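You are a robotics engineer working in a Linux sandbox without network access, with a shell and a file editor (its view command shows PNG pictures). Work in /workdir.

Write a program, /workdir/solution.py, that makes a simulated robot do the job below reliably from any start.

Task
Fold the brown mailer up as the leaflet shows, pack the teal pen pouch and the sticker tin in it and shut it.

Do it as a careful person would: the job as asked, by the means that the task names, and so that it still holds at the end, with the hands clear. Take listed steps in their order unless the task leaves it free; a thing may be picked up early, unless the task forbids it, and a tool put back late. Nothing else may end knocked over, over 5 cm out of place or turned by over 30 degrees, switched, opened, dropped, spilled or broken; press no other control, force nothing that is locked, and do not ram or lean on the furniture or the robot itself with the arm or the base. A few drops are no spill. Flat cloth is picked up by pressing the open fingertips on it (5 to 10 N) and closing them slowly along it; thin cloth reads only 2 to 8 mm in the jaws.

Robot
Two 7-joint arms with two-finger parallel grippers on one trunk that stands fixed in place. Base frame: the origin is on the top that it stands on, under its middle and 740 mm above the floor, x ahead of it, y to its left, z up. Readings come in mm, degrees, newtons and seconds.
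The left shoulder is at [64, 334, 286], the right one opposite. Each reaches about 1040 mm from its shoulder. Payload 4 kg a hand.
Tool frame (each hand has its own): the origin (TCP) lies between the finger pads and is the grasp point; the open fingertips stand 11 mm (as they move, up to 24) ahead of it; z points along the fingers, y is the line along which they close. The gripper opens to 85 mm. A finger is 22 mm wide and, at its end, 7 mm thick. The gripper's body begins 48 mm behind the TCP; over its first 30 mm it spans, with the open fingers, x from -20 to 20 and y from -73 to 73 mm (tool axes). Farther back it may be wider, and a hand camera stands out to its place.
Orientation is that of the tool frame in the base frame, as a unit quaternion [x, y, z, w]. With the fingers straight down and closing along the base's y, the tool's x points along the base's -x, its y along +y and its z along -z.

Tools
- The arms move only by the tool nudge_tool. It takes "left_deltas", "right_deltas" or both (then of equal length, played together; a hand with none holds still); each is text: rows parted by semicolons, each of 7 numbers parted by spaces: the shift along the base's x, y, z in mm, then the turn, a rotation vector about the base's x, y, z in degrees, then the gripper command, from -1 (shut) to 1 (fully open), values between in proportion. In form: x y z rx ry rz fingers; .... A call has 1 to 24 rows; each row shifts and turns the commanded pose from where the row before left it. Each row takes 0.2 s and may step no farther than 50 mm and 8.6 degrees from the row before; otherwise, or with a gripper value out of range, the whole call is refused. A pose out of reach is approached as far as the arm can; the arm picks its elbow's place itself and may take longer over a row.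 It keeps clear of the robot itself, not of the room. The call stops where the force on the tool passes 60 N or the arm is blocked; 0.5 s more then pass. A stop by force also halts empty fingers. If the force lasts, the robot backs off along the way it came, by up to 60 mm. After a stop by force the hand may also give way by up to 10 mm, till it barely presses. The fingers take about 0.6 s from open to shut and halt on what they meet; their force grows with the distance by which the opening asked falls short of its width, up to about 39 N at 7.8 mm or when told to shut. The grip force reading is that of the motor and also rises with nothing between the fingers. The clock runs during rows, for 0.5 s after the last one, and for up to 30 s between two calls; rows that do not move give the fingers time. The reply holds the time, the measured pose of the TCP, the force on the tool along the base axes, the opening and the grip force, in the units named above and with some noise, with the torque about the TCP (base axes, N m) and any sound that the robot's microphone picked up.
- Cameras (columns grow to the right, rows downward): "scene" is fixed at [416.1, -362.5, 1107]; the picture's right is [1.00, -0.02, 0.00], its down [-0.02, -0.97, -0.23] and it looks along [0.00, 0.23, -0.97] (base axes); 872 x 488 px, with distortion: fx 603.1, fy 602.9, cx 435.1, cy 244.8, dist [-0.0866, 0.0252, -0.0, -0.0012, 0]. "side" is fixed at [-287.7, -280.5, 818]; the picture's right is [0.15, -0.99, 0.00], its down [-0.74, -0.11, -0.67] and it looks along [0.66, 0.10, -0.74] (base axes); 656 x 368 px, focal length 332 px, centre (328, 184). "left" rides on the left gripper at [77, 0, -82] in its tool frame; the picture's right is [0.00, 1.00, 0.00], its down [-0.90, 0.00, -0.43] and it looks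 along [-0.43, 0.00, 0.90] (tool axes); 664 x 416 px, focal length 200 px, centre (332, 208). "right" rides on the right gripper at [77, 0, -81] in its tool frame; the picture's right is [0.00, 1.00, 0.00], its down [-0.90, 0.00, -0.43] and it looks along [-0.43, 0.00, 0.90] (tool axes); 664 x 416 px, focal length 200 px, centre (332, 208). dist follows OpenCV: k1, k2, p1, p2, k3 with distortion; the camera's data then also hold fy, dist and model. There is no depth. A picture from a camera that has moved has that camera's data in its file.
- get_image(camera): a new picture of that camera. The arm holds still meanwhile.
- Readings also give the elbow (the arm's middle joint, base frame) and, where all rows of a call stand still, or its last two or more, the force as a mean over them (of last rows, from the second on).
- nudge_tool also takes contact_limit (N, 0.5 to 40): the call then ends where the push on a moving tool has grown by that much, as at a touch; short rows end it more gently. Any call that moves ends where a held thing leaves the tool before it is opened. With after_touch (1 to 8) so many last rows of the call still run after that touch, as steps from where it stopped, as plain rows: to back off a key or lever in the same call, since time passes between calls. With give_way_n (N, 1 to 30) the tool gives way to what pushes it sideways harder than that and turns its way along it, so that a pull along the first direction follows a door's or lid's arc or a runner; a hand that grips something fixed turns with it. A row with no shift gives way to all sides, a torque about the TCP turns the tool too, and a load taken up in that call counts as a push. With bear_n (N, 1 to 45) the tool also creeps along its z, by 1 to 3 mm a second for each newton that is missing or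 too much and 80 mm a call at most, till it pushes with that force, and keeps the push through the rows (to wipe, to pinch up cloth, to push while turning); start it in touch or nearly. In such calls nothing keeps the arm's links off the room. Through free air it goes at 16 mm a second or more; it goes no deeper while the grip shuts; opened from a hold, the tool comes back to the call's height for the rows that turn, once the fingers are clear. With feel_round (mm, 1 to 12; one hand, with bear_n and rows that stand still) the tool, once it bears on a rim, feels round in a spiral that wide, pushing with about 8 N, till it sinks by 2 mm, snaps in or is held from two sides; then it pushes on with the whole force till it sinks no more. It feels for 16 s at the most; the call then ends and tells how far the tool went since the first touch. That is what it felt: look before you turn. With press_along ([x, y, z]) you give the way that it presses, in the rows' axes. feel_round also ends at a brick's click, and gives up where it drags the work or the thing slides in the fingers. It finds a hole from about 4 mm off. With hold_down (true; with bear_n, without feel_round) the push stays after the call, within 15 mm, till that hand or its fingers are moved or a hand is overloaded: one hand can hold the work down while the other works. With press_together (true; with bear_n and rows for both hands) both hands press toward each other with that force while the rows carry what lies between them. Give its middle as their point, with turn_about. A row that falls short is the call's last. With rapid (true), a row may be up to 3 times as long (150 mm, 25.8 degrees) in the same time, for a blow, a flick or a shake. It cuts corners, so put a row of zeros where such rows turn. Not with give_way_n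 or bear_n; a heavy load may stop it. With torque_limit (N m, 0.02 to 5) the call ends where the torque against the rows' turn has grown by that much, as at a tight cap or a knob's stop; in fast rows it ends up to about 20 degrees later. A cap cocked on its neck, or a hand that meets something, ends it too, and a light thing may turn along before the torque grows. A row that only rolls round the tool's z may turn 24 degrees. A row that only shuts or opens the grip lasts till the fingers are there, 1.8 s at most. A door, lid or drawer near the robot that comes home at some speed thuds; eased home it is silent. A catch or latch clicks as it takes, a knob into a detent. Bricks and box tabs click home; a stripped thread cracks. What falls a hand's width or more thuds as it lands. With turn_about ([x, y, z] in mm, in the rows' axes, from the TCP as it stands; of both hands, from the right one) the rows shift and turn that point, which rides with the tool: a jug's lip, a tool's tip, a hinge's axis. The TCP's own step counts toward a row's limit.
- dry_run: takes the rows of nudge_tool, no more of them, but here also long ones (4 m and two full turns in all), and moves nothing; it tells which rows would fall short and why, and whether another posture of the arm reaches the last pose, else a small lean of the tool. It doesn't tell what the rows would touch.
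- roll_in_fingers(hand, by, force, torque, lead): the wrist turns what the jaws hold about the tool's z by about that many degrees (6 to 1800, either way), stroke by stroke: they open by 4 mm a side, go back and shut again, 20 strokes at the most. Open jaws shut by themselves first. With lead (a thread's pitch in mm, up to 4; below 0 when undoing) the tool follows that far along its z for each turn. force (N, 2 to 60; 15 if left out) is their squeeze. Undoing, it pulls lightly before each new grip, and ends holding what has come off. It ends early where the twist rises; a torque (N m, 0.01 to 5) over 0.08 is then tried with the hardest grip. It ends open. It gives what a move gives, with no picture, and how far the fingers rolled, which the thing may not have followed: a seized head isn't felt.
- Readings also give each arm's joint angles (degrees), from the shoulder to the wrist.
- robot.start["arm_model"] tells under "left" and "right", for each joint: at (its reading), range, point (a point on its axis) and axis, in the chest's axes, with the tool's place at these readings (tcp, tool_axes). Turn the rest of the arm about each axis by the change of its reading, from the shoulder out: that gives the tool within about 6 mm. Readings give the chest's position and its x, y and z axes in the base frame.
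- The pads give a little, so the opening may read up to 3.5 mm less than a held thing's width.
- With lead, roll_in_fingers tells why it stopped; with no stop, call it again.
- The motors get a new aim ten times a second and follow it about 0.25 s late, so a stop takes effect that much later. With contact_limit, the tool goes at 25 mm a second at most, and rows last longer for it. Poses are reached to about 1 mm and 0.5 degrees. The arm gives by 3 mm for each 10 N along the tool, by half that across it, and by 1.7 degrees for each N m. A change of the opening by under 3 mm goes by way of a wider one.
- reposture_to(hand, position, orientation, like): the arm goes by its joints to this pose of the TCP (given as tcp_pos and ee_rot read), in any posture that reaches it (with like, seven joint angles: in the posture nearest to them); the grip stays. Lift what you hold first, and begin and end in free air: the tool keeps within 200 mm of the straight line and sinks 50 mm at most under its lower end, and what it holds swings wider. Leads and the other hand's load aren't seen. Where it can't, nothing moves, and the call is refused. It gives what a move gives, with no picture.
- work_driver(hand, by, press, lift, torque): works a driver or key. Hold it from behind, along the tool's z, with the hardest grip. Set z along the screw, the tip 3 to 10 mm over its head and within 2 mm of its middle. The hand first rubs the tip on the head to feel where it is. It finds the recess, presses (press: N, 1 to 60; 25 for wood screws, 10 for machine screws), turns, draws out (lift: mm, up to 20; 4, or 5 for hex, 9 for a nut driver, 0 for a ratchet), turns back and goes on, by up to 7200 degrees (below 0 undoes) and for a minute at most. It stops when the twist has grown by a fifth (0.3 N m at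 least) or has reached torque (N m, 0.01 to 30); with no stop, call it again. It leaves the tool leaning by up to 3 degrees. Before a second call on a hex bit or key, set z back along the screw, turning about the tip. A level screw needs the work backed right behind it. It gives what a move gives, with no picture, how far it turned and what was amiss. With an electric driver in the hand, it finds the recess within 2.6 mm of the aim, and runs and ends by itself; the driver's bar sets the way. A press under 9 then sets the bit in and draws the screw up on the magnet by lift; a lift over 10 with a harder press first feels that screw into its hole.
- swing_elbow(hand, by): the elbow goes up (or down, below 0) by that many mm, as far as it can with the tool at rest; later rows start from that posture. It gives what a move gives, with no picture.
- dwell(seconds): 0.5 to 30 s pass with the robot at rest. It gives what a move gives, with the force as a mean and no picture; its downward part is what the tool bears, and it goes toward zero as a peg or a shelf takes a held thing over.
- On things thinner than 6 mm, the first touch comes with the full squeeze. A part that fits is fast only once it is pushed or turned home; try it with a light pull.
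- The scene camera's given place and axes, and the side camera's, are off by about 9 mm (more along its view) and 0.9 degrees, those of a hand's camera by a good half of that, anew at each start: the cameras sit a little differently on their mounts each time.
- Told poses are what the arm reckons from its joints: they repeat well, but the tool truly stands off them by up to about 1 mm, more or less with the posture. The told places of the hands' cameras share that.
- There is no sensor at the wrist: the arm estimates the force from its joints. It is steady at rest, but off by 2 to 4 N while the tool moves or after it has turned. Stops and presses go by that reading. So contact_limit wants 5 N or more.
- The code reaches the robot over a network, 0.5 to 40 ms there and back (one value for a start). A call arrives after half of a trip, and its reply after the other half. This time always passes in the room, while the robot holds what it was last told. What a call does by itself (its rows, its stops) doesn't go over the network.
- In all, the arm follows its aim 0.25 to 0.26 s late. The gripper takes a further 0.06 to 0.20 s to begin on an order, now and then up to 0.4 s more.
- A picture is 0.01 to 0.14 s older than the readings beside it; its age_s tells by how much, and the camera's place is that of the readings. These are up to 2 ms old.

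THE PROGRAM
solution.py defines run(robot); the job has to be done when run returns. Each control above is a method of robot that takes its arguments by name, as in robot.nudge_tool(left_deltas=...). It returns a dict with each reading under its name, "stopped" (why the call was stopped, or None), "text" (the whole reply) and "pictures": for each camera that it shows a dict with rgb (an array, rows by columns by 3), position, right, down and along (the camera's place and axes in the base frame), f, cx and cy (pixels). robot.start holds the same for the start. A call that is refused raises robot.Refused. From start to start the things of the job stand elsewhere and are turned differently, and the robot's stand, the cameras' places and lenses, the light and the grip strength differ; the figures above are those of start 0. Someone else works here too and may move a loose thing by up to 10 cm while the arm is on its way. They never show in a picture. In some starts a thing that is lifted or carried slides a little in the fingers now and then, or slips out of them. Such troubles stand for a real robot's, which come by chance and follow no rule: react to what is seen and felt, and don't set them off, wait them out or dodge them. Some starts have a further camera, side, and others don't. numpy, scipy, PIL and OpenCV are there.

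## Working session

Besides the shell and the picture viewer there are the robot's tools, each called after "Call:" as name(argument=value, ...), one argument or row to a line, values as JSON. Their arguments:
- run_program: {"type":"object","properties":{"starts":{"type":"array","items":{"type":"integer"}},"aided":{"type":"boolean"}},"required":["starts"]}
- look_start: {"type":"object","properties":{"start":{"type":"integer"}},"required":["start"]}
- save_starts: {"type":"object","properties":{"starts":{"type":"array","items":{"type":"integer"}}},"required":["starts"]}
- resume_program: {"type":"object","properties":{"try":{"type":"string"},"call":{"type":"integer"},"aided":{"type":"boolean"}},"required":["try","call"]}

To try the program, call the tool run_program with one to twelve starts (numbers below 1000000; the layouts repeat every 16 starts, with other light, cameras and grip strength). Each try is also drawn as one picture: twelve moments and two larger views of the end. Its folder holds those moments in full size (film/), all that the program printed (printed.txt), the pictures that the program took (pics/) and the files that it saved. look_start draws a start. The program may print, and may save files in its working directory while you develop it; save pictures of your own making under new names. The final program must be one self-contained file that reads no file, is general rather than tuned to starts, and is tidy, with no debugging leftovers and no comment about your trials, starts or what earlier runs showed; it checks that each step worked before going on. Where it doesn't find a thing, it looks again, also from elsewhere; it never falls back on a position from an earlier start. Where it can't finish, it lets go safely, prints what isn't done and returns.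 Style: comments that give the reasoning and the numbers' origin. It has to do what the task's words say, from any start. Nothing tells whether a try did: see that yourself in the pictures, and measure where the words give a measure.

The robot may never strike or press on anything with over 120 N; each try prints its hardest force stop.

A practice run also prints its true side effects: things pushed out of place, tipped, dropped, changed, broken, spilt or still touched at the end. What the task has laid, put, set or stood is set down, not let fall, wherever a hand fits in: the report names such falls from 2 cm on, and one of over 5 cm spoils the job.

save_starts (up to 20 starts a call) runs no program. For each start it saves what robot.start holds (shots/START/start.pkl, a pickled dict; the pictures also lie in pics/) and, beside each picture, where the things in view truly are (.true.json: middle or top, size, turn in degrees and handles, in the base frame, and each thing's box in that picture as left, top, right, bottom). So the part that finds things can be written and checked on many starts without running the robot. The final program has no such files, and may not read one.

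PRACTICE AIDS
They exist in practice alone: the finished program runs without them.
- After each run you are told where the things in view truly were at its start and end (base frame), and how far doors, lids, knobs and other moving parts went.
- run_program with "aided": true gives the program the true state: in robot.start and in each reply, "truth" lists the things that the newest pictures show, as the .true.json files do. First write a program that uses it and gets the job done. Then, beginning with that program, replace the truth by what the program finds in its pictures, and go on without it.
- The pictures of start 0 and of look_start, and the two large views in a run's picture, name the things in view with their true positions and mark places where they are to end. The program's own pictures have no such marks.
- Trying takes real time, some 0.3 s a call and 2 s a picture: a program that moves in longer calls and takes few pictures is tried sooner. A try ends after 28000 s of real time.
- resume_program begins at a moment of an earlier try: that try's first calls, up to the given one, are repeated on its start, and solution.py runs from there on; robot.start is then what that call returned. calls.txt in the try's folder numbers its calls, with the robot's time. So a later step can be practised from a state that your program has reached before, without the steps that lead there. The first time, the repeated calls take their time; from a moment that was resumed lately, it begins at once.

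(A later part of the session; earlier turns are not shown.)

```bash
cd /workdir && cat src/50_plan.py h_survey.py dev.py data.py viz.py pr
```

```text
# ---------------------------------------------------------------------------- planning

def squeeze(margin, wanted):
    """The cost of a small margin: nothing at `wanted` or more, 1 when none is left."""
    return np.maximum(1 - margin / wanted, 0) ** 3


def least_gap(centres, radii, balls):
    """The least distance from the balls (..., n) to the balls (x, y, z, radius)."""
    gaps = norm(centres[..., None, :] - balls[:, :3]) - balls[:, 3]
    return (gaps.min(-1) - radii).min(-1)


def arm_line(side, centres):
    """Points along the links of an arm whose hand has these ball centres."""
    wrist = centres[..., -1, :]
    elbow = upright_elbow(side, wrist)
    return np.concatenate([centres[..., -5:-1, :], np.linspace(wrist, elbow, 5, axis=-2),
                           np.linspace(elbow, SHOULDER[side], 6, axis=-2)], -2)


def arm_balls(side, pose):
    """Balls that cover an arm with its hand at `pose` and its elbow up."""
    centres, radii = hand_shape(pose)
    links = arm_line(side, centres)[4:]
    return np.vstack([np.c_[centres, radii], np.c_[links, np.full(len(links), 55)]])


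class Room:
    """What stays put: the table, the walls, the leaflet and the robot's trunk."""

    def __init__(self, views):
        self.edges = find_table(views)
        self.leaflet, _ = find_leaflet(views, self.on_table)

    def on_table(self, points):
        """How far inside the table's edges points are."""
        return np.min([limit - points[..., :2] @ outward for outward, limit, _ in self.edges], 0)

    def wall_gap(self, points):
        return np.min([limit + (0 if wall else 1000) - points[..., :2] @ outward
                       for outward, limit, wall in self.edges], 0)

    def gap(self, points):
        """How far points are from anything that stays put, the table top apart."""
        near = local(points, self.leaflet)
        stand = norm(np.maximum(abs(near - LEAFLET_HALF * Z) - LEAFLET_HALF, 0))
        face = (LEAFLET_FRONT + LEAFLET_SLOPE * near[..., 2] - near[..., 1]) * 0.89
        z = points[..., 2]
        # The trunk's foot hovers: flat card slides under it.
        trunk = norm(points[..., :2]) - np.select([z < 4, z < 200], [-1000, 47], 25)
        columns = [norm(points[..., :2] - SHOULDER[side][:2]) - 47 for side in SIDES]
        return np.min([self.wall_gap(points), np.maximum(stand, face) - 5, trunk, *columns], 0)

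    def strain(self, side, centres, radii):
        """How near an arm is to its limits or to the room (see `squeeze`), for hands given by
        their balls (..., n). The joints' limits are those of the arm model: the elbow keeps
        the wrist 243 from the shoulder, the wrist bends by 117 and rolls by 175. A straight
        wrist is avoided too, since the elbow swings out wide there."""
        wrist = centres[..., -1, :]
        fingers = unit(centres[..., -2, :] - wrist)
        camera = unit(centres[..., 8, :] - centres[..., 9, :])
        forearm = unit(wrist - upright_elbow(side, wrist))
        along = (forearm * fingers).sum(-1)
        bend = atan2(norm(np.cross(forearm, fingers)), along)
        outward = forearm - along[..., None] * fingers
        roll = atan2(norm(np.cross(outward, camera)), (outward * camera).sum(-1))
        reach = norm(wrist - SHOULDER[side])
        return (squeeze(reach - 245, 60) + squeeze(730 - reach, 50) + squeeze(117 - bend, 10)
                + squeeze(bend, 20) + squeeze(170 - roll, 30)
                + squeeze((self.gap(centres) - radii).min(-1), 30))

    def strain_at(self, side, pose, places):
        """`strain` for a pose in the frame of a thing, for each of the thing's places."""
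        centres, radii = hand_shape(pose)
        return self.strain(side, placed(centres, places), radii)

    def misfit(self, card, places):
        """The cost of places for the box: `card` must be clear of the room, and the middle
        line of the floor, on which the hands press, well on the table."""
        middle = placed([(-90, 0, 0), (90, 0, 0)], places)
        return (squeeze(self.gap(placed(card, places)).min(-1), 20)
                + squeeze(self.on_table(middle).min(-1) - 20, 40))

    def slide_path(self, card, start, goal):
        """Places, about 12 mm apart, along which the box can slide from start to goal: straight,
        or by way of the best of many places in between."""
        scale = vec(1, 1, 3)  # a degree moves the blank's rim by about 3 mm
        goal = np.r_[goal[:2], start[2] + wrap(goal[2] - start[2])]
        offsets = np.arange(-160, 161, 40)
        vias = (start + goal) / 2 + grid(offsets, offsets, np.arange(-60, 61, 15))
        parts = np.linspace(0, 1, 11)[1:, None, None]
        ways = np.concatenate([start + parts * (vias - start), vias + parts * (goal - vias)])
        cost = (squeeze(self.gap(placed(card, ways)).min(-1), 15)
                + squeeze(self.on_table(placed([card.mean(0)], ways))[..., 0] - 20, 30)).sum(0)
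        via = vias[np.argmin(cost + (norm((vias - start) * scale) + norm((goal - vias) * scale)) / 200)]
        return np.array([start] + [a + part * (b - a) for a, b in ((start, via), (via, goal))
                                   for part in span(0, 1, 12 / (norm((b - a) * scale) + 1))])

    def route(self, side, start, goal, others, load=None):
        """Poses that take a hand through free air from start to goal, clear of the balls `others`.
        Ways over several heights and with several detours are compared. A `load` (balls in
        the tool frame) is also kept low and over the table, in case it slips."""
        def swing(z):
            return rot(np.cross(-Z, z), atan2(norm(z[:2]), -z[2]))

        def yaw(pose):
            """Counted so that the camera never turns past its own shoulder, the last joint's stop."""
            heading = atan2(*(pose.drawn(HAND).p - SHOULDER[side])[1::-1])
            return heading + wrap(atan2(*(pose.R[:, 0] @ swing(pose.R[:, 2]))[1::-1]) - heading)

        first, last = yaw(start), yaw(goal)
        turning = abs(last - first) + 60 * norm(goal.R[:, 2] - start.R[:, 2])
        parts = span(0, 1, 1 / max(6, turning / 7.5, norm(goal.p - start.p) / 36))
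        turns = [swing((1 - k) * start.R[:, 2] + k * goal.R[:, 2]) @ rot(Z, first + k * (last - first))
                 @ tool_axes(-Z, X) for k in parts]
        opening = start.w if load is not None else min(start.w, goal.w)

        def way(height, detour):
            a, b = (pose.raised(max(0, height - pose.p[2])) for pose in (start, goal))
            rise, fall = a.p[2] - start.p[2], b.p[2] - goal.p[2]
            return ([start.raised(z) for z in span(0, rise, 36) if rise]
                    + [Pose(a.p + k * (b.p - a.p) + sin(180 * k) * detour, R, opening)
                       for k, R in zip(parts, turns)]
                    + [goal.raised(z) for z in span(fall, 0, 36)])

        def length(poses):
            return norm(np.diff([pose.p for pose in [start] + poses], axis=0)).sum() / 400

        detours = [0 * X] + [far * (cos(a) * X + sin(a) * Y) for far in (70, 170) for a in range(0, 360, 60)]
        best = np.inf, None
        for poses in sorted((way(height, detour) for height in (0, 90, 130, 180, 240, 300, 360)
                             for detour in detours), key=length):
            if length(poses) >= best[0]:
                break
            centres, radii = map(np.array, zip(*map(hand_shape, poses)))
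            cost = self.strain(side, centres, radii) + 3 * squeeze(least_gap(centres, radii, others), 15)
            if load is not None:
                carried = np.array([pose.p + load[:, :3] @ pose.R.T for pose in poses])
                cost += squeeze(least_gap(carried, load[:, 3], others) + 10, 15)
                cost += squeeze((self.gap(carried) - load[:, 3]).min(1), 20)
                cost += np.minimum(squeeze(self.on_table(carried).min(1) - 20, 40), 1)
            best = min(best, (length(poses) + cost.sum(), poses), key=lambda found: found[0])
        return best[1]


class Rehearsal:
    """Stands in for the Job while a stage is run dry, and notes the room that it takes."""

    def __init__(self, folds, holder):
        self.folds, self.holder = dict(folds), dict(holder)
        self.poses = list(holder.items())
        self.card = box_edges(folds)[::3]

    def move(self, paths, step=40, turn=8):
        for side, poses in paths.items():
            for pose in poses:
                if not any(s == side and norm(hand_shape(pose)[0] - hand_shape(known)[0]).max() < 35
                           for s, known in self.poses):
                    self.poses.append((side, pose))

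    def reach(self, poses):
        self.move({side: [pose] for side, pose in poses.items()})

    def expect(self, folds):
        self.folds.update(folds)
        self.card = np.unique(np.vstack([self.card, box_edges(self.folds)[::3]]).round(), axis=0)

    def skip(self, *_):
        return True

    pinch = press = let_go = wait = measure = clicked = skip

    def cost(self, room, places):
        """The stage's cost for each place of the box."""
        cost = room.misfit(self.card, places)
        fit = cost < 3
        strain = np.max([room.strain_at(side, pose, places[fit]) for side, pose in self.poses], 0)
        cost[fit] += strain
        return np.where(fit, cost, 1000)

    def footprint(self):
        """Balls for all that comes low enough to touch a thing lying on the table."""
        hands = [np.column_stack(hand_shape(pose)) for _, pose in self.poses]
        balls = np.vstack([np.c_[self.card, np.zeros(len(self.card))], *hands])
        return balls[balls[:, 2] - balls[:, 3] < 40]


import pickle,time
def run(robot):
    t0=time.time(); a=Arms(robot); out=[dict(robot.start)]
    def up(s):
        d=(a.aim[s].p-SHOULDER[s])[:2]; return a.aim[s]._replace(p=vec(*(SHOULDER[s][:2]+d*min(1,520/norm(d))),380))
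    a.move({s:[up(s)] for s in SIDES})
    for s in sorted(SIDES,key=lambda s:s*a.aim[s].p[1]): a.reposture(s,tip(380,s*260,390,cam=0,w=85))
    def snap(cams):
        r=dict(a.reply); r['pictures']={c:robot.get_image(camera=c)['pictures'][c] for c in cams}; out.append(r)
    snap(robot.start['pictures'])
    print(a.reply['clock'],round(t0%10000),round(time.time()-t0))
    pickle.dump(out,open('survey.pkl','wb'))
from kin import *
def tipz(w): return 24-57.15*(0.9954-np.sqrt(1-((w/2-5.5)/57.15)**2))
sd=lambda a:np.sin(np.radians(a)); cd=lambda a:np.cos(np.radians(a))
HS={1:'left',-1:'right'}
class Dev(Bot):
    def setbox(s,c=None,yaw=None):
        if c is None: s.c,s.B=s.box()
        else: s.c,s.B=V(c[0],c[1],0),rot(Z,yaw)
    def fine(s):
        "box pose from all true pivots"
        ref={'back wall':(0,56.6),'front wall':(0,-56.6),'left outer wall':(-98.3,0),'right outer wall':(98.3,0)}
        s.T={}; s.pic('scene'); s.pics.pop(); s.pic('left'); s.pics.pop(); t=s.T['brown mailer']
        A=[(0,0)]+[ref[k] for k in ref if k in s.T]; Bp=[t['centre'][:2]]+[s.T[k]['pivot'][:2] for k in ref if k in s.T]
        A=np.array(A)@[1,1j]; Bp=np.array(Bp)@[1,1j]; r=((Bp-Bp.mean())*np.conj(A-A.mean())).sum()+1e4*np.exp(1j*np.radians(t['yaw'])); r/=abs(r); c=Bp.mean()-r*A.mean()
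        s.setbox((c.real,c.imag),np.degrees(np.angle(r))); print('box %.1f %.1f %.1f'%(c.real,c.imag,np.degrees(np.angle(r))))
    def P(s,u,v,z,lu=0,lv=0,cam=-90,w=0,off=(0,0,0)):
        "tip centre (+off in tool axes) at u,v,z; leaning lu toward +u, lv toward +v; camera toward angle cam in box"
        R=s.B@rot(X,-lv)@rot(Y,lu)@frame(-Z,x=V(cd(cam),sd(cam),0))
        return (s.c+s.B@V(u,v,z)-R@(V(0,0,tipz(w))+V(*off)),R,w/42.5-1)
    def loc(s,h):
        p,R=s.pose(h); return s.B.T@(p+R@V(0,0,tipz(min(85,s.r[h+'_width'])))-s.c)
    def swivel(s,h):
        t,R,P,A=K[h].fk(s.r[h+'_joint angles']); d=unit(P[5]-P[1]); e=P[3]-P[1]; n=unit(np.cross(Z,d)); return np.degrees(np.arctan2(e@n,e@np.cross(d,n)))
    def st(s,t,*hs):
        print(t,*['%s%s F%s w%.0f m%.0f sw%.0f'%(h[0],s.loc(h),np.round(s.B.T@s.F(h)).astype(int),s.r[h+'_width'],K[h].margin(V(*s.r[h+'_joint angles'])),s.swivel(h)) for h in hs],s.ang())
    def ang(s):
        t=s.T['brown mailer']; old=getattr(s,'old',{}); new={n:t['now'] for n,t in s.T.items() if 'now' in t}; out=[]
        nm=lambda n:''.join(w[0] for w in n.split()) if ' ' in n else n
        for n,a in new.items():
            if abs(a-old.get(n,0))>1.4: out.append('%s=%.0f'%(nm(n),a)); old[n]=a
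        k='%g,%g,%g y%g t%g '%(*t['centre'],t['yaw'],t['tilt'])
        if old.get('b')!=k: out.append(k); old['b']=k
        s.old=old; return ' '.join(out)
    def go(s,h,*way,**kw): return s.move(**{h:list(way)},**kw)
    def up(s,h,dz=60): s.go(h,(s.cmd[h][0]+dz*Z,))
    def press(s,h,pose,depth=10):
        p,R,g=pose; s.go(h,(V(p[0],p[1],max(p[2]+12,s.cmd[h][0][2])),R,g),(p+12*Z,R,g)); s.go(h,(p-depth*Z,R,g),step=5)
    def pics_(s,*cs):
        for c in cs or ('scene','left','right'): s.pic(c)
import pickle,glob,json,numpy as np,cv2,viz
np.set_printoptions(precision=1,suppress=True,linewidth=190)
def survey(i): return pickle.load(open(sorted(glob.glob(f'/workdir/runs/0[23]*_start{i}/survey.pkl'))[-1],'rb'))
def truth(i):
    T={}
    for f in glob.glob(f'/workdir/shots/{i%16}/pics/*.true.json'):
        for t in json.load(open(f))['things']: T[t['name']]=t
    return {k:np.array([*T[n]['centre'][:2],T[n]['yaw']]) for k,n in dict(box='brown mailer',pouch='teal pen pouch',tin='sticker tin',leaflet='mailer leaflet').items() if n in T}
import sol,types
def arms_of(r): return sol.Arms(types.SimpleNamespace(start=r))
def views_of(i):
    S=survey(i); out=[]; col={}
    for r in S[::-1]:
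        a=arms_of(r); balls=np.vstack([sol.TRUNK,a.balls(1),a.balls(-1)])
        for c,p in r['pictures'].items():
            if c=='side': continue
            v=sol.View(c,p,balls,col.get(c)); col[c]=v.table_colour; v.rgb=p['rgb']; out.append(v)
    return out
def classes(v):
    im=v.rgb//3
    for f,c in (('table',(200,200,0)),('card',(200,100,0)),('floor',(120,0,0)),('paper',(255,255,255)),('teal',(0,255,255))): im[getattr(v,f)()]=c
    m=v.free<0.5; im[m]=v.rgb[m]//2+np.uint8([0,0,100]); return im
def overlay(v,place,folds,k=2):
    o=sol.Outline(v,place,folds); m,q=o.match(1.5); im=cv2.resize(v.rgb,None,fx=k,fy=k,interpolation=cv2.INTER_CUBIC)
    for p,g in zip(o.pixels,q): cv2.circle(im,tuple(np.int32(((p+.5)*k-.5)*16)),20,(0,255,0) if g>.4 else (255,0,0),-1,cv2.LINE_AA,4)
    return im
REF={'back wall':(0,56.6),'front wall':(0,-56.6),'left outer wall':(-98.3,0),'right outer wall':(98.3,0)}
def fine_truth(things,flat=False):
    T={t['name'].replace('brown mailer ',''):t for t in things}; t=T['brown mailer']; ref=dict(REF)
    if flat: ref.update({'left wall top':(-161.3,0),'right wall top':(161.3,0),'left inner wall':(-168.1,0),'right inner wall':(168.1,0),'lid':(0,119.5),'tuck flap':(0,228.3)})
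    A=np.array([(0,0)]+[ref[k] for k in ref if k in T])@[1,1j]; B=np.array([t['centre'][:2]]+[T[k]['pivot'][:2] for k in ref if k in T])@[1,1j]
    r=((B-B.mean())*np.conj(A-A.mean())).sum()+3300*np.exp(1j*np.radians(t['yaw'])); r/=abs(r); c=B.mean()-r*A.mean(); return np.array([c.real,c.imag,np.degrees(np.angle(r))])
def start_truth(i): return fine_truth([t for f in glob.glob(f'/workdir/shots/{i%16}/pics/*.true.json') for t in json.load(open(f))['things']],True)
import sys,glob,pickle,cv2,numpy as np
def last(): return sorted(glob.glob('/workdir/runs/*'),key=lambda s:int(s.split('/')[-1].split('_')[0]))[-1]
def load(d=None): return pickle.load(open((d or last())+'/pics.pkl','rb'))
def mont(ims,cols=3,scale=1,out='/workdir/v/m.png',labels=None):
    ims=[cv2.resize(i,None,fx=scale,fy=scale,interpolation=cv2.INTER_AREA if scale<1 else cv2.INTER_CUBIC) for i in ims]
    h=max(i.shape[0] for i in ims); w=max(i.shape[1] for i in ims); n=len(ims)
    M=np.zeros((h*((n+cols-1)//cols),w*cols,3),np.uint8)
    for k,i in enumerate(ims):
        i=np.ascontiguousarray(i if i.ndim==3 else np.dstack([i]*3)); cv2.putText(i,str(labels[k] if labels else k),(4,16),0,0.55,(255,0,255),2)
        M[h*(k//cols):h*(k//cols)+i.shape[0],w*(k%cols):w*(k%cols)+i.shape[1]]=i
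    cv2.imwrite(out,M[...,::-1])
def proj(p,P):
    d=np.asarray(P)-p['position']; z=d@p['along']; x=d@p['right']/z; y=d@p['down']/z
    if 'dist' in p:
        k1,k2,p1,p2,k3=p['dist']; r=x*x+y*y; f=1+k1*r+k2*r*r+k3*r**3
        x,y=x*f+2*p1*x*y+p2*(r+2*x*x),y*f+p1*(r+2*y*y)+2*p2*x*y
    return np.stack([p['f']*x+p['cx'],p.get('fy',p['f'])*y+p['cy']],-1)
if __name__=='__main__':
    P=load(); idx=eval(sys.argv[1]) if len(sys.argv)>1 and sys.argv[1]!='all' else range(len(P)); idx=list(idx)
    mont([P[i]['rgb'] for i in idx],int(sys.argv[2]) if len(sys.argv)>2 else 3,float(sys.argv[3]) if len(sys.argv)>3 else 0.7,labels=idx)
#!/bin/bash
d=$(ls -d /workdir/runs/* | sort -V | tail -1); n=$(wc -c < $d/printed.txt); if [ $n -gt 2500 ]; then head -c $((n-2400)) $d/printed.txt | cut -c1-260; fi
```

```bash
cd /workdir && cat steps.py
```

```text
from dev import *
def home(b):
    for s,h in HS.items(): goto(b,h,V(380,s*200,200),frame(-Z,x=V(1,s,0)))
own=lambda s:-90+s*90
def drag(b,c=(330,10),yaw=97):
    b.fine(); f=lambda z:{h:[b.P(s*120,-30,z,cam=-90+s*45,lv=-8)] for s,h in HS.items()}
    b.move(**f(20)); b.move(**f(0),step=5)
    b.setbox(c,yaw); b.move(**f(0),step=100,astep=1); b.st('drag','left','right'); b.move(**f(90))
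def back_ear(b,s):
    A,B=HS[s],HS[-s]; P=b.P
    k=dict(lv=-8,off=(-11,0,0),cam=own(s)); r=48; kb=dict(lv=-10,cam=own(-s))
    b.move(**{A:[P(s*152,80,80,**k)],B:[P(-s*60,80,80,**kb)]})
    b.press(B,P(-s*60,80,4,**kb),9)
    b.go(A,P(s*152,82,12,**k),P(s*152,82,0,**k)); b.go(A,P(s*(95+r),82,0,**k),step=3); b.st('push',A)
    b.go(A,*[P(s*(95+r*cd(a)+3*sd(a)),82,r*sd(a),**k) for a in range(6,61,6)],P(s*108,82,38,**k),P(s*94.5,82,33,**k)); b.st('up',A)
    b.go(A,P(s*105,82,40,**k),P(s*110,82,80,**k)); b.up(B,80); b.st('rel')
def front_wall(b,s=1):
    A,B=HS[s],HS[-s]; P=b.P
    b.go(A,P(s*150,-60,90),P(s*30,-140,90))
    b.go(B,P(-s*10,40,90,lv=5,w=85)); b.press(B,P(-s*10,40,3,lv=5,w=85),9)
    k=dict(off=(-11,0,0)); r=58; u=s*26
    b.go(A,P(u,-124,12,**k),P(u,-124,-1,**k)); b.go(A,P(u,-56.6-r,-1.5,**k),step=3); b.st('push',A,B)
    b.go(A,*[P(u,-56.6-r*cd(a)-3*sd(a),-1.5+r*sd(a),lv=-a*0.5,**k) for a in range(5,51,5)],P(u,-85,42,lv=-25,**k),P(u,-68,45,lv=-25,**k),step=8); b.st('arc',A)
    b.go(A,*[P(u,-56.6-50*cd(a)-1.5*sd(a),1.5+50*sd(a)-1.5*cd(a),lv=-25,**k) for a in (90,100,110,120,130,140,145,150,155)],step=8); b.st('over',A)
    b.dwell(30); b.st('held',A)
    b.go(A,P(u,-50,55,lv=-25,**k),P(u,-90,70,lv=-25,**k),step=15); b.st('rel')
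    b.up(B,90); b.go(A,P(s*120,-100,100))
def front_ears(b):
    P=b.P; f=lambda *L:{h:[P(s*u,v,z,cam=own(s)) for u,v,z in L] for s,h in HS.items()}
    for s,h in HS.items():
        B=HS[-s]; kb=dict(lu=-s*5,cam=own(-s),w=60); Q=lambda u,v,z:P(s*u,v,z,cam=own(s))
        b.move(**{h:[Q(130,-85,100)],B:[P(-s*50,0,90,**kb)]}); b.press(B,P(-s*50,0,4,**kb),6)
        b.go(h,Q(130,-85,30)); b.go(h,Q(130,-55,30),Q(122,-35,30),Q(105.5,-27,30),step=10); b.st('ear',h)
        b.go(h,Q(120,-27,30),Q(120,-27,100)); b.up(B,90); b.st('rel')
def back_wall(b,s=1):
    A,B=HS[s],HS[-s]; P=b.P; kb=dict(lu=-s*5,lv=-15,cam=own(-s),w=0)
    k=dict(cam=own(s),lv=-12)
    b.move(**{A:[P(s*95,135,90,**k)],B:[P(-s*20,-5,90,lv=-15,lu=0,w=85)]}); b.press(B,P(-s*20,-5,5,lv=-15,w=85),10)
    b.go(A,P(s*95,135,25,**k)); b.st('down',A,B)
    for a in range(0,91,10):
        r,e=66,26
        b.go(A,P(s*95,56.6+r*cd(a)-e*sd(a),1.5+(r-7*sd(a))*sd(a)+e*cd(a),cam=own(s),lv=-12-max(0,a-50)*0.7),step=6); b.st(a,A)
    b.pics_()
def back_ear2(b,s):
    A,B=HS[s],HS[-s]; P=b.P
    k=dict(lv=-8,cam=own(s)); kb=dict(lv=-10,cam=own(-s))
    b.move(**{A:[P(s*152,80,90,**k)],B:[P(-s*70,80,90,**kb)]})
    b.press(B,P(-s*70,80,4,**kb),7)
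    b.go(A,P(s*152,82,22,**k)); b.go(A,P(s*125,82,22,**k),P(s*105,82,28,**k),P(s*80,82,28,**k),P(s*55,82,22,**k),P(s*50,82,12.5,**k),step=10); b.st('over',A)
    b.go(A,P(s*50,82,90,**k)); b.up(B,85); b.st('rel')
def twist_front(b,E=150):
    def f(e,z,w,r=38): return {h:[b.P(s*(95+r*cd(e)),-56.6+r*sd(e),z,cam=np.degrees(np.arctan2(-sd(e),-s*cd(e))),w=3)[:2]+(w/42.5-1,)] for s,h in HS.items()}
    cat=lambda L:{h:sum([l[h] for l in L],[]) for h in H}
    b.move(**cat([f(90,110,50),f(0,110,50)])); b.move(**f(0,35,50)); b.move(**f(0,35,0)); b.st('pinch',*H)
    for e0,e1 in ((0,90),(90,E)):
        b.move(**cat([f(e,35,0) for e in np.arange(e0+7.5,e1+1,7.5)])); b.st('tw',*H)
    b.dwell(30)
    b.move(**cat([f(e,35,0) for e in np.arange(E,89,-7.5)])); b.move(**f(90,35,25)); b.move(**f(90,110,25)); b.st('rel')
def back_wall(b,s=1):
    A,B=HS[s],HS[-s]; P=b.P
    k=dict(cam=own(s),lv=-12); kb=dict(lv=-5,lu=-s*5,cam=own(-s),w=60)
    b.move(**{A:[P(s*93,135,90,**k)],B:[P(-s*20,0,90,**kb)]}); b.press(B,P(-s*20,0,5,**kb),10)
    b.go(A,P(s*93,135,22,**k)); b.st('down',A,B)
    for a in range(0,91,15):
        r,e=66,24
        b.go(A,P(s*93,56.6+r*cd(a)-e*sd(a),1.5+(r-7*sd(a))*sd(a)+e*cd(a),cam=own(s),lv=-12-max(0,a-50)*0.4),step=6); b.st(a,A)
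    b.pics_()
def back_wall(b,s=1):
    A,B=HS[s],HS[-s]; P=b.P
    k=dict(cam=own(s),lu=s*4); kb=dict(cam=-90,w=70)
    b.move(**{A:[P(s*96,135,100,lv=-5,**k)],B:[P(-s*15,-12,100,**kb)]}); b.press(B,P(-s*15,-12,3,**kb),10)
    b.go(A,P(s*96,135,12,lv=-5,**k)); b.st('down',A,B)
    for a in list(range(0,91,10))+[95]:
        b.go(A,P(s*96,56.6+64*cd(a+23)+11.5-5*cd(a),1.5+64*sd(a+23)-15,lv=-5-max(0,a-40)*0.2,**k),step=6); b.st(a,A)
        if a==50: break
    b.pics_()
def back_wall(b,s=1):
    A,B=HS[s],HS[-s]; P=b.P
    k=dict(cam=-90,lu=s*4,off=(11,0,0)); kb=dict(cam=-90,w=70,lu=-s*8)
    b.move(**{A:[P(s*96,128,100,lv=0,**k)],B:[P(-s*25,-12,100,**kb)]}); b.press(B,P(-s*25,-12,8,**kb),10)
    b.go(A,P(s*96,128,21,lv=0,**k)); b.st('down',A,B)
    def at(a,h=55.5,e=20): return P(s*96,56.6+h*cd(a)-e*sd(a),1.5+h*sd(a)+e*cd(a),lv=-max(0,a-15)*0.33,**k)
    for a in range(0,91,15):
        b.go(A,*[at(max(0,a-d)) for d in (10,5,0)],step=6); b.st(a,A)
    b.pics_()
def ear_grip(b,s,a,lean,w,cam=90,e=33,h=33,back=0,dz=0):
    p,R,g=b.P(s*95,56.6+h*cd(a)-e*sd(a),1.5+h*sd(a)+e*cd(a)+dz,lv=-lean,cam=cam,w=3); return (p-back*R[:,2],R,w/42.5-1)
def back_wall(b,s=1):
    A,B=HS[s],HS[-s]; k=dict(e=20,h=30); G=lambda *a,**kw:ear_grip(b,*a,**kw)
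    b.go(A,G(s,0,0,50,cam=-90+s*90,back=90,**k),G(s,0,0,50,cam=-90+s*135,back=90,**k),G(s,0,0,50,back=90,**k)); b.st('pre',A)
    b.go(A,G(s,0,0,50,**k)); b.go(A,G(s,0,0,0,**k)); b.st('pinch',A)
    b.go(A,*[G(s,a,a,0,**k) for a in range(5,56,5)]); b.st('55',A)
    b.go(B,G(-s,55,0,50,cam=-90,back=80),G(-s,55,0,50,cam=-90)); b.go(B,G(-s,55,0,0,cam=-90)); b.st('pinch',B)
    b.go(A,G(s,55,55,40,**k)); b.go(A,G(s,55,55,40,back=90,**k),b.P(s*150,-60,130,cam=90,lv=-20),b.P(s*150,-60,130,cam=own(s)))
    b.go(B,*[G(-s,a,a-55,0,cam=-90) for a in range(60,91,5)]); b.st('90',B)
    b.go(B,G(-s,90,35,0,cam=-90,dz=-6)); b.st('hold',B)
def side1(b,s):
    A=HS[s]; P=b.P; k=dict(cam=own(s),lv=-8,off=(-11,0,0)); r=127.5; v=0
    b.go(A,P(s*238,v,100,**k),P(s*238,v,12,**k),P(s*238,v,0,**k)); b.go(A,P(s*(98.3+r),v,0,**k),step=3); b.st('push',A)
    b.go(A,*[P(s*(98.3+(r-a*.25)*cd(a)),v,(r-a*.25)*sd(a),**k) for a in range(3,31,3)]); b.st('30',A)
    b.go(A,*[P(s*(98.3+(r-a*.25-(a-30)*.2)*cd(a)),v,(r-a*.25-(a-30)*.2)*sd(a),**k) for a in range(35,91,5)]); b.st('90',A)
    b.go(A,P(s*60,v,85,**k),P(s*35,v,68,**k),P(s*35,v,50,**k),step=10); b.st('over',A)
    b.go(A,P(s*35,v,70,**k),P(s*100,v,100,**k),P(s*170,v,100,**k),step=20); b.st('rel')
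def side2(b,s):
    A=HS[s]
    def Q(u1,u2,z): return b.P(s*(u1+u2)/2,-5,z,w=u2-u1)
    b.go(A,Q(180,240,110),Q(180,240,72)); b.go(A,Q(58,118,72),step=15); b.st('sweep',A)
    b.go(A,Q(58,118,55),step=6); b.go(A,Q(58,110,53),Q(58,102,50)); b.go(A,Q(58,102,30),step=5); b.st('down',A); b.pics_()
    b.go(A,*[Q(u,101,30) for u in range(62,91,4)]); b.st('close',A)
    b.go(A,Q(90,100,30)[:2]+(-1,)); b.st('shut',A); print(b.r['text'][-200:])
    b.go(A,Q(75,115,30)); b.go(A,Q(75,115,100)); b.st('rel'); b.pics_()
def back_wall(b,s=-1):
    A,B=HS[s],HS[-s]; G=lambda *a,**kw:ear_grip(b,*a,cam=-90,**kw)
    k=dict(e=22,h=28); k2=dict(e=25,h=22); k3=dict(e=27,h=24)
    b.go(A,G(s,0,0,50,back=90,**k)); b.go(A,G(s,0,0,50,**k)); b.go(A,G(s,0,0,0,**k)); b.st('pinch',A)
    b.c[0]=345; b.go(A,G(s,0,0,0,**k),step=10); b.st('fwd')
    b.go(A,*[G(s,a,a,0,**k) for a in range(5,31,5)]); b.st('30',A)
    b.go(B,G(-s,30,0,50,back=80,**k2),G(-s,30,0,50,**k2)); b.go(B,G(-s,30,0,0,**k2)); b.st('pinch',B)
    b.go(A,G(s,30,30,40,**k)); b.go(A,G(s,30,30,40,back=60,**k))
    b.go(B,*[G(-s,a,a-30,0,**k2) for a in range(35,61,5)]); b.st('60',B)
    b.go(A,G(s,60,0,40,back=60,**k3),G(s,60,0,40,**k3)); b.go(A,G(s,60,0,0,**k3)); b.st('pinch',A)
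    b.go(B,G(-s,60,30,40,**k2)); b.go(B,G(-s,60,30,40,back=80,**k2),b.P(-s*170,-40,130,cam=own(-s)))
    b.go(A,*[G(s,a,a-60,0,**k3) for a in range(65,91,5)]); b.st('90',A)
    b.go(A,G(s,90,30,0,dz=-5,**k3)); b.st('hold',A)
def side2(b,s):
    A=HS[s]
    def Q(u1,u2,z): return b.P(s*(u1+u2)/2,-5,z,w=u2-u1)
    b.go(A,Q(180,240,110),Q(180,240,74)); b.go(A,Q(58,118,74),step=15); b.st('sweep',A); b.pic(A)
    b.go(A,Q(58,118,55),step=6); b.st('d',A); b.pic(A); b.go(A,Q(58,110,53),Q(58,102,50)); b.go(A,Q(58,102,30),step=5); b.st('down',A); b.pic(A)
    b.go(A,*[Q(u,101,30) for u in range(62,91,4)]); b.st('close',A)
    b.go(A,Q(90,100,30)[:2]+(-1,)); b.st('shut',A)
    b.go(A,Q(75,115,30)); b.go(A,Q(75,115,100)); b.st('rel'); b.pic(A)
def chain(o,t,i,r):
    d=lambda a:V(cd(a),sd(a))
    return V(98.3,1.5)+63*d(o)+6.8*d(o+t)+r*d(o+t+i)+1.5*d(o+t+i-90)
def side1b(b,s):
    A=HS[s]; P=b.P; k=dict(cam=own(s),lv=-8); v=0
    def at(o,t,i):
        a=o+t+i; u,z=chain(o,t,i,62)-V(0,24) if a<90 else chain(o,t,i,38)
        return P(s*(u+11),v,z,**k) if a<=180 else P(s*(u-11),v,z,**k)
    b.go(A,P(s*95,v,110,**k),P(s*225,v,110,**k),P(s*225,v,45,**k))
    b.go(A,at(12,38,3),at(25,39,4),at(40,40,5),at(55,41,6),at(70,42,8),at(82,44,9),at(92,45,10),step=10); b.st('up',A)
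    b.go(A,at(92,50,22),at(92,55,33),P(s*42,v,66,**k),step=8); b.st('flat',A)
    b.go(A,at(92,60,45),at(92,66,54),at(92,72,63),step=6); b.st('135',A)
    b.go(A,at(90,80,75),step=6); b.st('155',A); b.pic(A)
    b.go(A,at(92,72,63),P(s*42,v,68,**k),P(s*100,v,100,**k),P(s*170,v,100,**k),step=20); b.st('rel')
def side2(b,s,lean=15):
    A=HS[s]
    def Q(u1,w,z,l=lean): return b.P(s*u1,-5,z,w=w,lu=s*l,lv=-8,off=(0,s*w/2,0))
    b.go(A,Q(160,50,110),Q(160,50,76)); b.st('pre',A); b.go(A,Q(110,50,76),step=10); b.st('sweep',A); b.pic(A); b.go(A,Q(56,50,72),step=10); b.st('sweep',A); b.pic(A)
    b.go(A,Q(55,50,50),step=6); b.st('d',A); b.pic(A); b.go(A,Q(53,48,32,0),step=5,astep=3); b.st('down',A); b.pic(A)
    b.go(A,*[Q(u,101-u,32,0) for u in range(58,91,4)]); b.st('close',A)
    b.go(A,Q(90,10,32,0)[:2]+(-1,)); b.st('shut',A)
    b.go(A,Q(75,40,32,0)); b.go(A,Q(75,40,100,0)); b.st('rel'); b.pic(A)

def side1(b,s):
    A=HS[s]; P=b.P; k=dict(cam=own(s),lv=-8,off=(-11,0,0)); r=127.5; v=0
    b.go(A,P(s*238,v,100,**k),P(s*238,v,12,**k),P(s*238,v,0,**k)); b.go(A,P(s*(98.3+r),v,0,**k),step=3); b.st('push',A)
    b.go(A,*[P(s*(98.3+(r-a*.25)*cd(a)),v,(r-a*.25)*sd(a),**k) for a in range(3,31,3)])
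    b.go(A,*[P(s*(98.3+(r-a*.25-(a-30)*.2)*cd(a)),v,(r-a*.25-(a-30)*.2)*sd(a),**k) for a in range(35,91,5)]); b.st('90',A)
    b.go(A,P(s*200,v,95,**k),P(s*220,v,110,**k),step=20); b.st('rel')
def side2(b,s,lean=15):
    A=HS[s]
    def Q(u1,w,z,l=lean): return b.P(s*u1,-5,z,w=w,lu=s*l,lv=-8,off=(0,s*w/2,0))
    b.go(A,Q(222,50,110),Q(222,50,52)); b.go(A,Q(205,50,56),Q(180,50,75),Q(150,50,84),Q(120,50,86),step=10); b.st('sweep',A); b.go(A,Q(80,50,80),Q(56,50,72),step=10); b.st('sweep')
    b.go(A,Q(55,50,50),step=6); b.go(A,Q(53,48,32,0),step=5,astep=3); b.st('down')
    b.go(A,*[Q(u,101-u,32,0) for u in range(58,91,4)]); b.st('close',A)
    b.go(A,Q(90,10,32,0)[:2]+(-1,)); b.st('shut',A); print(b.r['clock'])
    b.go(A,Q(75,40,32,0)); b.go(A,Q(75,40,100,0)); b.st('rel'); b.pic(A)
def click(b,s,v=-5,z=12):
    A=HS[s]
    def Q(w,z): return b.P(s*95,v,z,w=9,lv=-8)[:2]+(w/42.5-1,)
    b.go(A,Q(36,z)); b.st('low',A); b.go(A,Q(0,z)); b.st('shut',A)
def letgo(b,s):
    B=HS[s]; p,R=b.pose(B); b.go(B,(p,R,-.4)); b.go(B,(p-70*R[:,2],R,-.4)); b.st('free')
def side2(b,s,lean=15):
    A=HS[s]
    def Q(u1,w,z,l=lean): return b.P(s*u1,-5,z,w=w,lu=s*l,lv=-8,off=(0,s*w/2,0))
    b.go(A,Q(222,50,110),Q(222,50,52)); b.go(A,Q(205,50,56),Q(180,50,75),Q(150,50,84),Q(120,50,86),Q(80,50,80),Q(56,50,72),step=10); b.st('sweep')
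    b.go(A,Q(55,50,50),step=6); b.go(A,Q(53,48,32,0),step=5,astep=3); b.st('down')
    b.go(A,*[Q(u,101-u,max(12,32-(u-53)*.9),0) for u in range(58,91,4)],Q(90,10,12,0)[:2]+(-1,)); b.st('shut',A)
    b.go(A,Q(90,10,12,0)[:2]+(8/42.5-1,)); b.st('ease')
    b.go(A,Q(77,36,12,0)); b.go(A,Q(77,36,78,0)); b.st('rel')
    b.go(A,b.P(s*93,-5,78,lv=-8)); b.go(A,b.P(s*93,-5,58,lv=-8),step=3); b.st('seat',A); b.up(A,30); b.st('rel')
def hold_side(b,s,v=-5,lv=-8):
    A=HS[s]; Q=lambda w,z:b.P(s*95,v,z,w=9,lv=lv)[:2]+(w/42.5-1,)
    b.go(A,Q(40,90),Q(40,30)); b.go(A,Q(0,30)); b.go(A,Q(0,26)); b.st('hold',A)
def lidpt(L,s,t): return 60-s*sd(L)-t*cd(L),64.4+s*cd(L)-t*sd(L)
def tuck1(b,s=1):
    A=HS[s]
    def Q(L,T,w,r=24):
        v,z=lidpt(L,108.8+r*cd(T),r*sd(T)); return b.P(s*35,v,z,cam=own(s),lv=-(L+T),w=3)[:2]+(w/42.5-1,)
    b.go(A,b.P(s*60,-30,270,cam=own(s)),Q(-4,0,70,90),Q(-4,0,70)); b.go(A,Q(-4,0,0)); b.st('pinch',A)
    b.go(A,*[Q(-4-T*.2,T,0) for T in range(5,86,5)]); b.st('T',A)
    b.go(A,*[Q(-21+(85-T)*.4,T,0) for T in range(80,44,-5)]); b.go(A,Q(-5,45,30)); b.go(A,Q(-5,45,30,90)); b.st('rel')
def wings(b):
    def f(W,L,w,back=0,lam=25):
        out={}
        for s,h in HS.items():
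            d=V(s*cd(W),-sd(W),0); R=b.B@rot(X,L)@frame(-cd(lam)*Z-sd(lam)*d,x=d); r=34
            out[h]=[(b.c+b.B@V(s*(87+r*cd(W)),*lidpt(L,68,r*sd(W)))-R[:,2]*(24+back),R,w/42.5-1)]
        return out
    cat=lambda L:{h:sum([l[h] for l in L],[]) for h in H}
    b.move(**{h:[b.P(s*190,-40,200,cam=own(s))] for s,h in HS.items()})
    b.move(**cat([f(15,-4,70,60),f(15,-4,70)])); b.move(**f(15,-4,0)); b.st('pinch',*H)
    b.move(**cat([f(W,-4,0) for W in range(20,101,5)])); b.st('100',*H)
    b.move(**cat([f(100-max(0,L-20)*.3,L,0) for L in range(0,46,5)])); b.st('L45',*H); b.pic('scene')
    b.move(**f(92,45,22)); b.move(**f(92,45,22,70)); b.st('rel')
def lidst(b,t,*hs):
    for c in H: b.pic(c); b.pics.pop()
    b.st(t,*hs)
def wings(b):
    def f(W,L,w,back=0,lam=10):
        out={}
        for s,h in HS.items():
            d=V(s*cd(W),-sd(W),0); R=b.B@rot(X,L)@frame(-cd(lam)*Z-sd(lam)*d,x=d); r=36
            out[h]=[(b.c+b.B@V(s*(87+r*cd(W)),*lidpt(L,72,r*sd(W)))-R[:,2]*(24+back),R,w/42.5-1)]
        return out
    cat=lambda L:{h:sum([l[h] for l in L],[]) for h in H}
    b.move(**{h:[b.P(s*190,-40,200,cam=own(s))] for s,h in HS.items()})
    b.move(**cat([f(10,-2,70,60),f(10,-2,70)])); b.move(**f(10,-2,0)); b.st('pinch',*H)
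    b.move(**cat([f(W,-2,0) for W in range(18,99,5)])); lidst(b,'100')
    b.move(**cat([f(98-max(0,L-20)*.25,L,0) for L in range(3,49,5)])); lidst(b,'L48',*H)
    b.move(**f(91,48,22)); lidst(b,'open'); b.move(**cat([f(91,48,22,25),f(91,44,22,60)])); lidst(b,'rel')
def straddle(b,s,L,sf,tf,sr,tr,u=25):
    "front tip at lid coords (sf,tf), rear tip (sr,tr)"
    f,r=V(*lidpt(L,sf,tf)),V(*lidpt(L,sr,tr)); m=(f+r)/2; d=r-f
    return b.P(s*u,*m,cam=own(s),lv=-np.degrees(np.arctan2(d[1],d[0])),w=np.linalg.norm(d))
def tuck2(b,s=1,L=40):
    A,B=HS[s],HS[-s]; S=lambda *a:straddle(b,s,*a)
    b.move(**{h:[b.P(k*190,-120,200,cam=own(k))] for k,h in HS.items()})
    b.go(A,S(L-15,200,42,186,-8),S(L-10,165,42,151,-8)); b.go(A,S(L,109,42,95,-3),step=8); lidst(b,'T90',A)
    b.go(A,S(L,90,35,82,-2),S(L,82,24,78,-1.5),step=5); lidst(b,'T135',A); b.pic(A)
    b.go(A,*[S(l,82,24,74,-1.5) for l in range(L+4,69,4)]); lidst(b,'L68',A); b.pic(A)
    Q=lambda L,s_,t=-1.5:b.P(-s*45,*lidpt(L,s_,t),cam=own(-s),lu=-s*5,off=(0,s*7,0))
    b.go(B,b.P(-s*150,20,170,cam=own(-s)),Q(68,45,-60),Q(68,45,-10)); b.go(B,Q(68,45),step=4); b.st('on',B)
    p,R,=b.cmd[A]; b.go(A,(p-70*R[:,2],),step=8); lidst(b,'out')
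    for l in (76,84,90,96): b.go(B,Q(l,45),step=3); lidst(b,l,B)
    b.up(B,50); b.dwell(3); lidst(b,'rel'); b.pics_()
def onlid(b,s,L,s_,t=-1.5,u=30): return b.P(s*u,*lidpt(L,s_,t),cam=own(s),lv=-8,off=(0,-s*7,0))
def handover(b,s=-1,L=48):
    B,A=HS[s],HS[-s]; Q=lambda *a:onlid(b,s,*a)
    letgo(b,s); b.go(B,b.P(s*150,-70,190,cam=-90,lv=-20),b.P(s*120,10,190,cam=own(s),lv=-8),b.P(s*30,5,190,cam=own(s),lv=-8),Q(L,75,-12)); b.go(B,Q(L+1,75),step=3); b.st('on',B)
    letgo(b,-s); b.go(A,b.P(-s*130,-140,130,cam=-90,lv=-40)); lidst(b,'out')
    b.go(B,*[Q(l,75) for l in range(L+4,73,4)],step=3); lidst(b,'72',B); b.dwell(30)
    b.go(B,*[Q(l,75) for l in range(68,20,-6)]); b.up(B,40); lidst(b,'rel'); b.pic(A)
def tuck2(b,s=1,L=36):
    A,B=HS[s],HS[-s]; S=lambda *a:straddle(b,s,*a)
    b.move(**{h:[b.P(k*190,-120,200,cam=own(k))] for k,h in HS.items()})
    b.go(A,S(L-5,200,42,186,-8),S(L-3,170,42,156,-8)); b.go(A,S(L,135,42,121,-3),step=8); lidst(b,'T60',A); b.go(A,S(L,109,42,95,-3),step=8); lidst(b,'T90',A)
    b.go(A,S(L,92,35,84,-2),step=5); lidst(b,'T115',A); b.go(A,S(L,82,24,78,-1.5),step=5); lidst(b,'T135',A); b.pic(A)
    b.go(A,*[S(l,82,24,74,-1.5) for l in range(L+4,69,4)]); lidst(b,'L68',A); b.pic(A)
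    Q=lambda *a:onlid(b,-s,*a,u=50)
    b.go(B,b.P(-s*150,20,170,cam=own(-s)),Q(68,45,-60),Q(68,45,-10)); b.go(B,Q(68,45),step=4); b.st('on',B)
    p,R,=b.cmd[A]; b.go(A,(p-70*R[:,2],),step=8); lidst(b,'out')
    for l in (76,84,90,96): b.go(B,Q(l,45),step=3); lidst(b,l,B)
    b.up(B,50); b.dwell(3); lidst(b,'rel'); b.pics_()
def wingpose(b,W,L,w,back=0,lam=10):
    out={}
    for s,h in HS.items():
        d=V(s*cd(W),-sd(W),0); R=b.B@rot(X,L)@frame(-cd(lam)*Z-sd(lam)*d,x=d); r=36
        out[h]=[(b.c+b.B@V(s*(87+r*cd(W)),*lidpt(L,72,r*sd(W)))-R[:,2]*(24+back),R,w/42.5-1)]
    return out
cat=lambda L:{h:sum([l[h] for l in L],[]) for h in H}
def tuck3(b,s=1,L=55):
    A,B=HS[s],HS[-s]; P=b.P
    b.go(B,P(-s*60,60,200,cam=-90),P(-s*40,80,200,cam=own(s)),P(-s*15,85,200,cam=90,w=80),P(-s*15,85,40,cam=90,w=80)); b.go(B,P(-s*15,73.5,40,cam=90,w=80),step=4); b.st('back',B)
    def S(L,T,r,lean,w):
        v,z=lidpt(L,108.8+r*cd(T)+1.5*sd(T),r*sd(T)-1.5*cd(T)); return P(s*10,v,z,cam=own(s),lv=-lean,w=w,off=(0,s*w/2,0))
    b.go(A,P(s*100,-120,220,cam=own(s)),S(L-15,20,42,25,50),S(L-3,28,42,25,50))
    b.go(A,*[S(L-3,T,42,25,50) for T in range(35,71,5)]); lidst(b,'T70',A)
    b.go(A,*[S(L-3,T,42-(T-70)*.25,25,50-(T-70)*.2) for T in range(75,116,5)]); lidst(b,'T115',A); b.pic(A)
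    b.go(A,*[S(l,115,30,25+l-L+3,41) for l in range(L,70,3)]); lidst(b,'L68',A); b.pic(A)
    def Q(L,lean,w): return P(s*10,*lidpt(L,78,-1.5),cam=own(s),lv=-lean,w=w,off=(0,-s*w/2,0))
    b.go(A,*[Q(69+i,40-i*5,44+i*3) for i in range(8)]); lidst(b,'L76',A); b.pic(A)
    for l in (83,90,94): b.go(A,Q(l,5,65),step=3); lidst(b,l,A)
    b.up(A,50); b.dwell(3); lidst(b,'rel'); b.go(B,P(-s*15,90,40,cam=90,w=80),P(-s*15,90,150,cam=90,w=80)); b.dwell(30); lidst(b,'30s'); b.pics_()
```

```bash
cd /workdir && ls runs | tr '\n' ' '; ls runs/028*; for r in 019 020 021 022 023 024 025 026 027 028; do echo "== $r"; cat runs/${r}_*/solution.py 2>/dev/null | head -12 | cut -c1-260; done
```

```text
002_start0 004_start0 005_start4 006_start4 007_start0 008_start0 009_start0 010_start0 011_start0 012_start4 013_start4 014_start4 015_start4 016_start4 017_start4 018_start4 019_start4 020_start4 021_start4 022_start4 023_start4 024_start4 025_start4 026_start4 027_start4 028_start4 029_start0 029_start1 029_start2 029_start3 029_start4 029_start5 029_start6 029_start7 030_start1 030_start10 030_start11 030_start12 030_start13 030_start14 030_start15 030_start8 030_start9 calls.txt
film
film.png
pics
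pics.pkl
printed.txt
solution.py
== 019
import sys; sys.path.insert(0,'/workdir')
from steps import *
def run(robot):
    b=Dev(robot); b.fine(); side1b(b,1); side2(b,1); b.save()
== 020
import sys; sys.path.insert(0,'/workdir')
from steps import *
def run(robot):
    b=Dev(robot); b.fine(); s=1; A='left'; B='right'
    def Q(w,z): return b.P(s*95,-5,z,w=9,lv=-8)[:2]+(w/42.5-1,)
    b.st('now',A,B)
    b.go(A,Q(7,32)); b.st('w7',A); print(b.r['left_grip_force'])
    for z in (29,26,23): b.go(A,Q(7,z),step=1.5); b.st(z,A)
    b.go(A,Q(0,23)); b.st('shut',A)
    b.go(A,Q(40,25)); b.go(A,Q(40,100)); b.st('rel'); b.pic(A)
    p,R=b.pose(B); b.go(B,(p,R,-.3)); b.st('free'); b.go(B,(p-70*R[:,2],R,-.3)); b.dwell(3); b.st('free'); b.pics_('right','scene')
    b.save()
== 021
import sys; sys.path.insert(0,'/workdir')
from steps import *
def run(robot):
    b=Dev(robot); home(b); drag(b); b.fine()
    for s in (1,-1): back_ear(b,s); back_ear2(b,s)
    b.fine(); front_wall(b); b.fine(); twist_front(b); b.fine(); back_wall(b,-1); b.fine(); side1(b,1); side2(b,1); b.save()
== 022
import sys; sys.path.insert(0,'/workdir')
from steps import *
def run(robot):
    b=Dev(robot); b.fine(); click(b,1); b.pic('left')
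    b.go('left',(b.cmd['left'][0]-4*Z,)); b.st('hold','left'); letgo(b,-1); b.fine(); side1(b,-1); side2(b,-1); click(b,-1); letgo(b,1); letgo(b,-1); b.dwell(3); b.st('end'); b.pics_()
    b.save()
== 023
import sys; sys.path.insert(0,'/workdir')
from steps import *
def run(robot):
    b=Dev(robot); b.fine(); A='left'
    def Q(w,z,v=-5,l=8): return b.P(95,v,z,w=9,lv=-l)[:2]+(w/42.5-1,)
    def st(t): b.st(t,A); print('   ',[b.T[k]['now'] for k in ('right outer wall','right wall top','right inner wall')],b.r['left_grip_force'],b.r['left_width'])
    st('now')
    b.go(A,Q(8,12)); st('w8'); b.go(A,Q(11,12)); st('w11'); b.go(A,Q(30,12)); st('w30'); b.go(A,Q(30,75)); st('up')
    b.go(A,b.P(93,-5,75,lv=-8))
    for z in (68,65,62,59,56): b.go(A,b.P(93,-5,z,lv=-8),step=2); st(z)
    b.up(A,30); st('rel')
    b.save()
== 024
import sys; sys.path.insert(0,'/workdir')
from steps import *
def run(robot):
    b=Dev(robot); b.fine(); hold_side(b,1); letgo(b,-1); b.go('right',b.P(-180,-50,110,cam=own(-1))); b.fine(); side1(b,-1); side2(b,-1)
    hold_side(b,-1,-20,-15); letgo(b,1); b.fine(); b.dwell(); print('CLOCK',b.r['clock'])
    tuck1(b); letgo(b,-1); b.fine(); wings(b); b.pics_('left'); b.save()
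== 025
import sys; sys.path.insert(0,'/workdir')
from steps import *
def run(robot):
    b=Dev(robot); b.fine(); wings(b); b.fine(); b.dwell(); print('CLOCK',b.r['clock']); tuck2(b); b.save()
== 026
import sys; sys.path.insert(0,'/workdir')
from steps import *
def run(robot):
    b=Dev(robot); b.fine(); handover(b); b.fine(); b.dwell(); print('CLOCK',b.r['clock']); tuck2(b); b.save()
== 027
import sys; sys.path.insert(0,'/workdir')
from steps import *
def run(robot):
    b=Dev(robot); b.fine(); b.dwell(30); b.dwell(30); f=lambda *a:wingpose(b,*a)
    b.move(**f(91,48,16)); lidst(b,'open'); b.move(**cat([f(91,48,16,25),f(91,44,16,60)])); lidst(b,'rel'); b.dwell(10); lidst(b,'10s')
    b.fine(); b.dwell(); print('CLOCK',b.r['clock']); tuck2(b,1,int(b.T['lid']['now']-5)); b.save()
== 028
import sys; sys.path.insert(0,'/workdir')
from steps import *
def run(robot):
    b=Dev(robot); b.fine(); tuck3(b); b.save()
```

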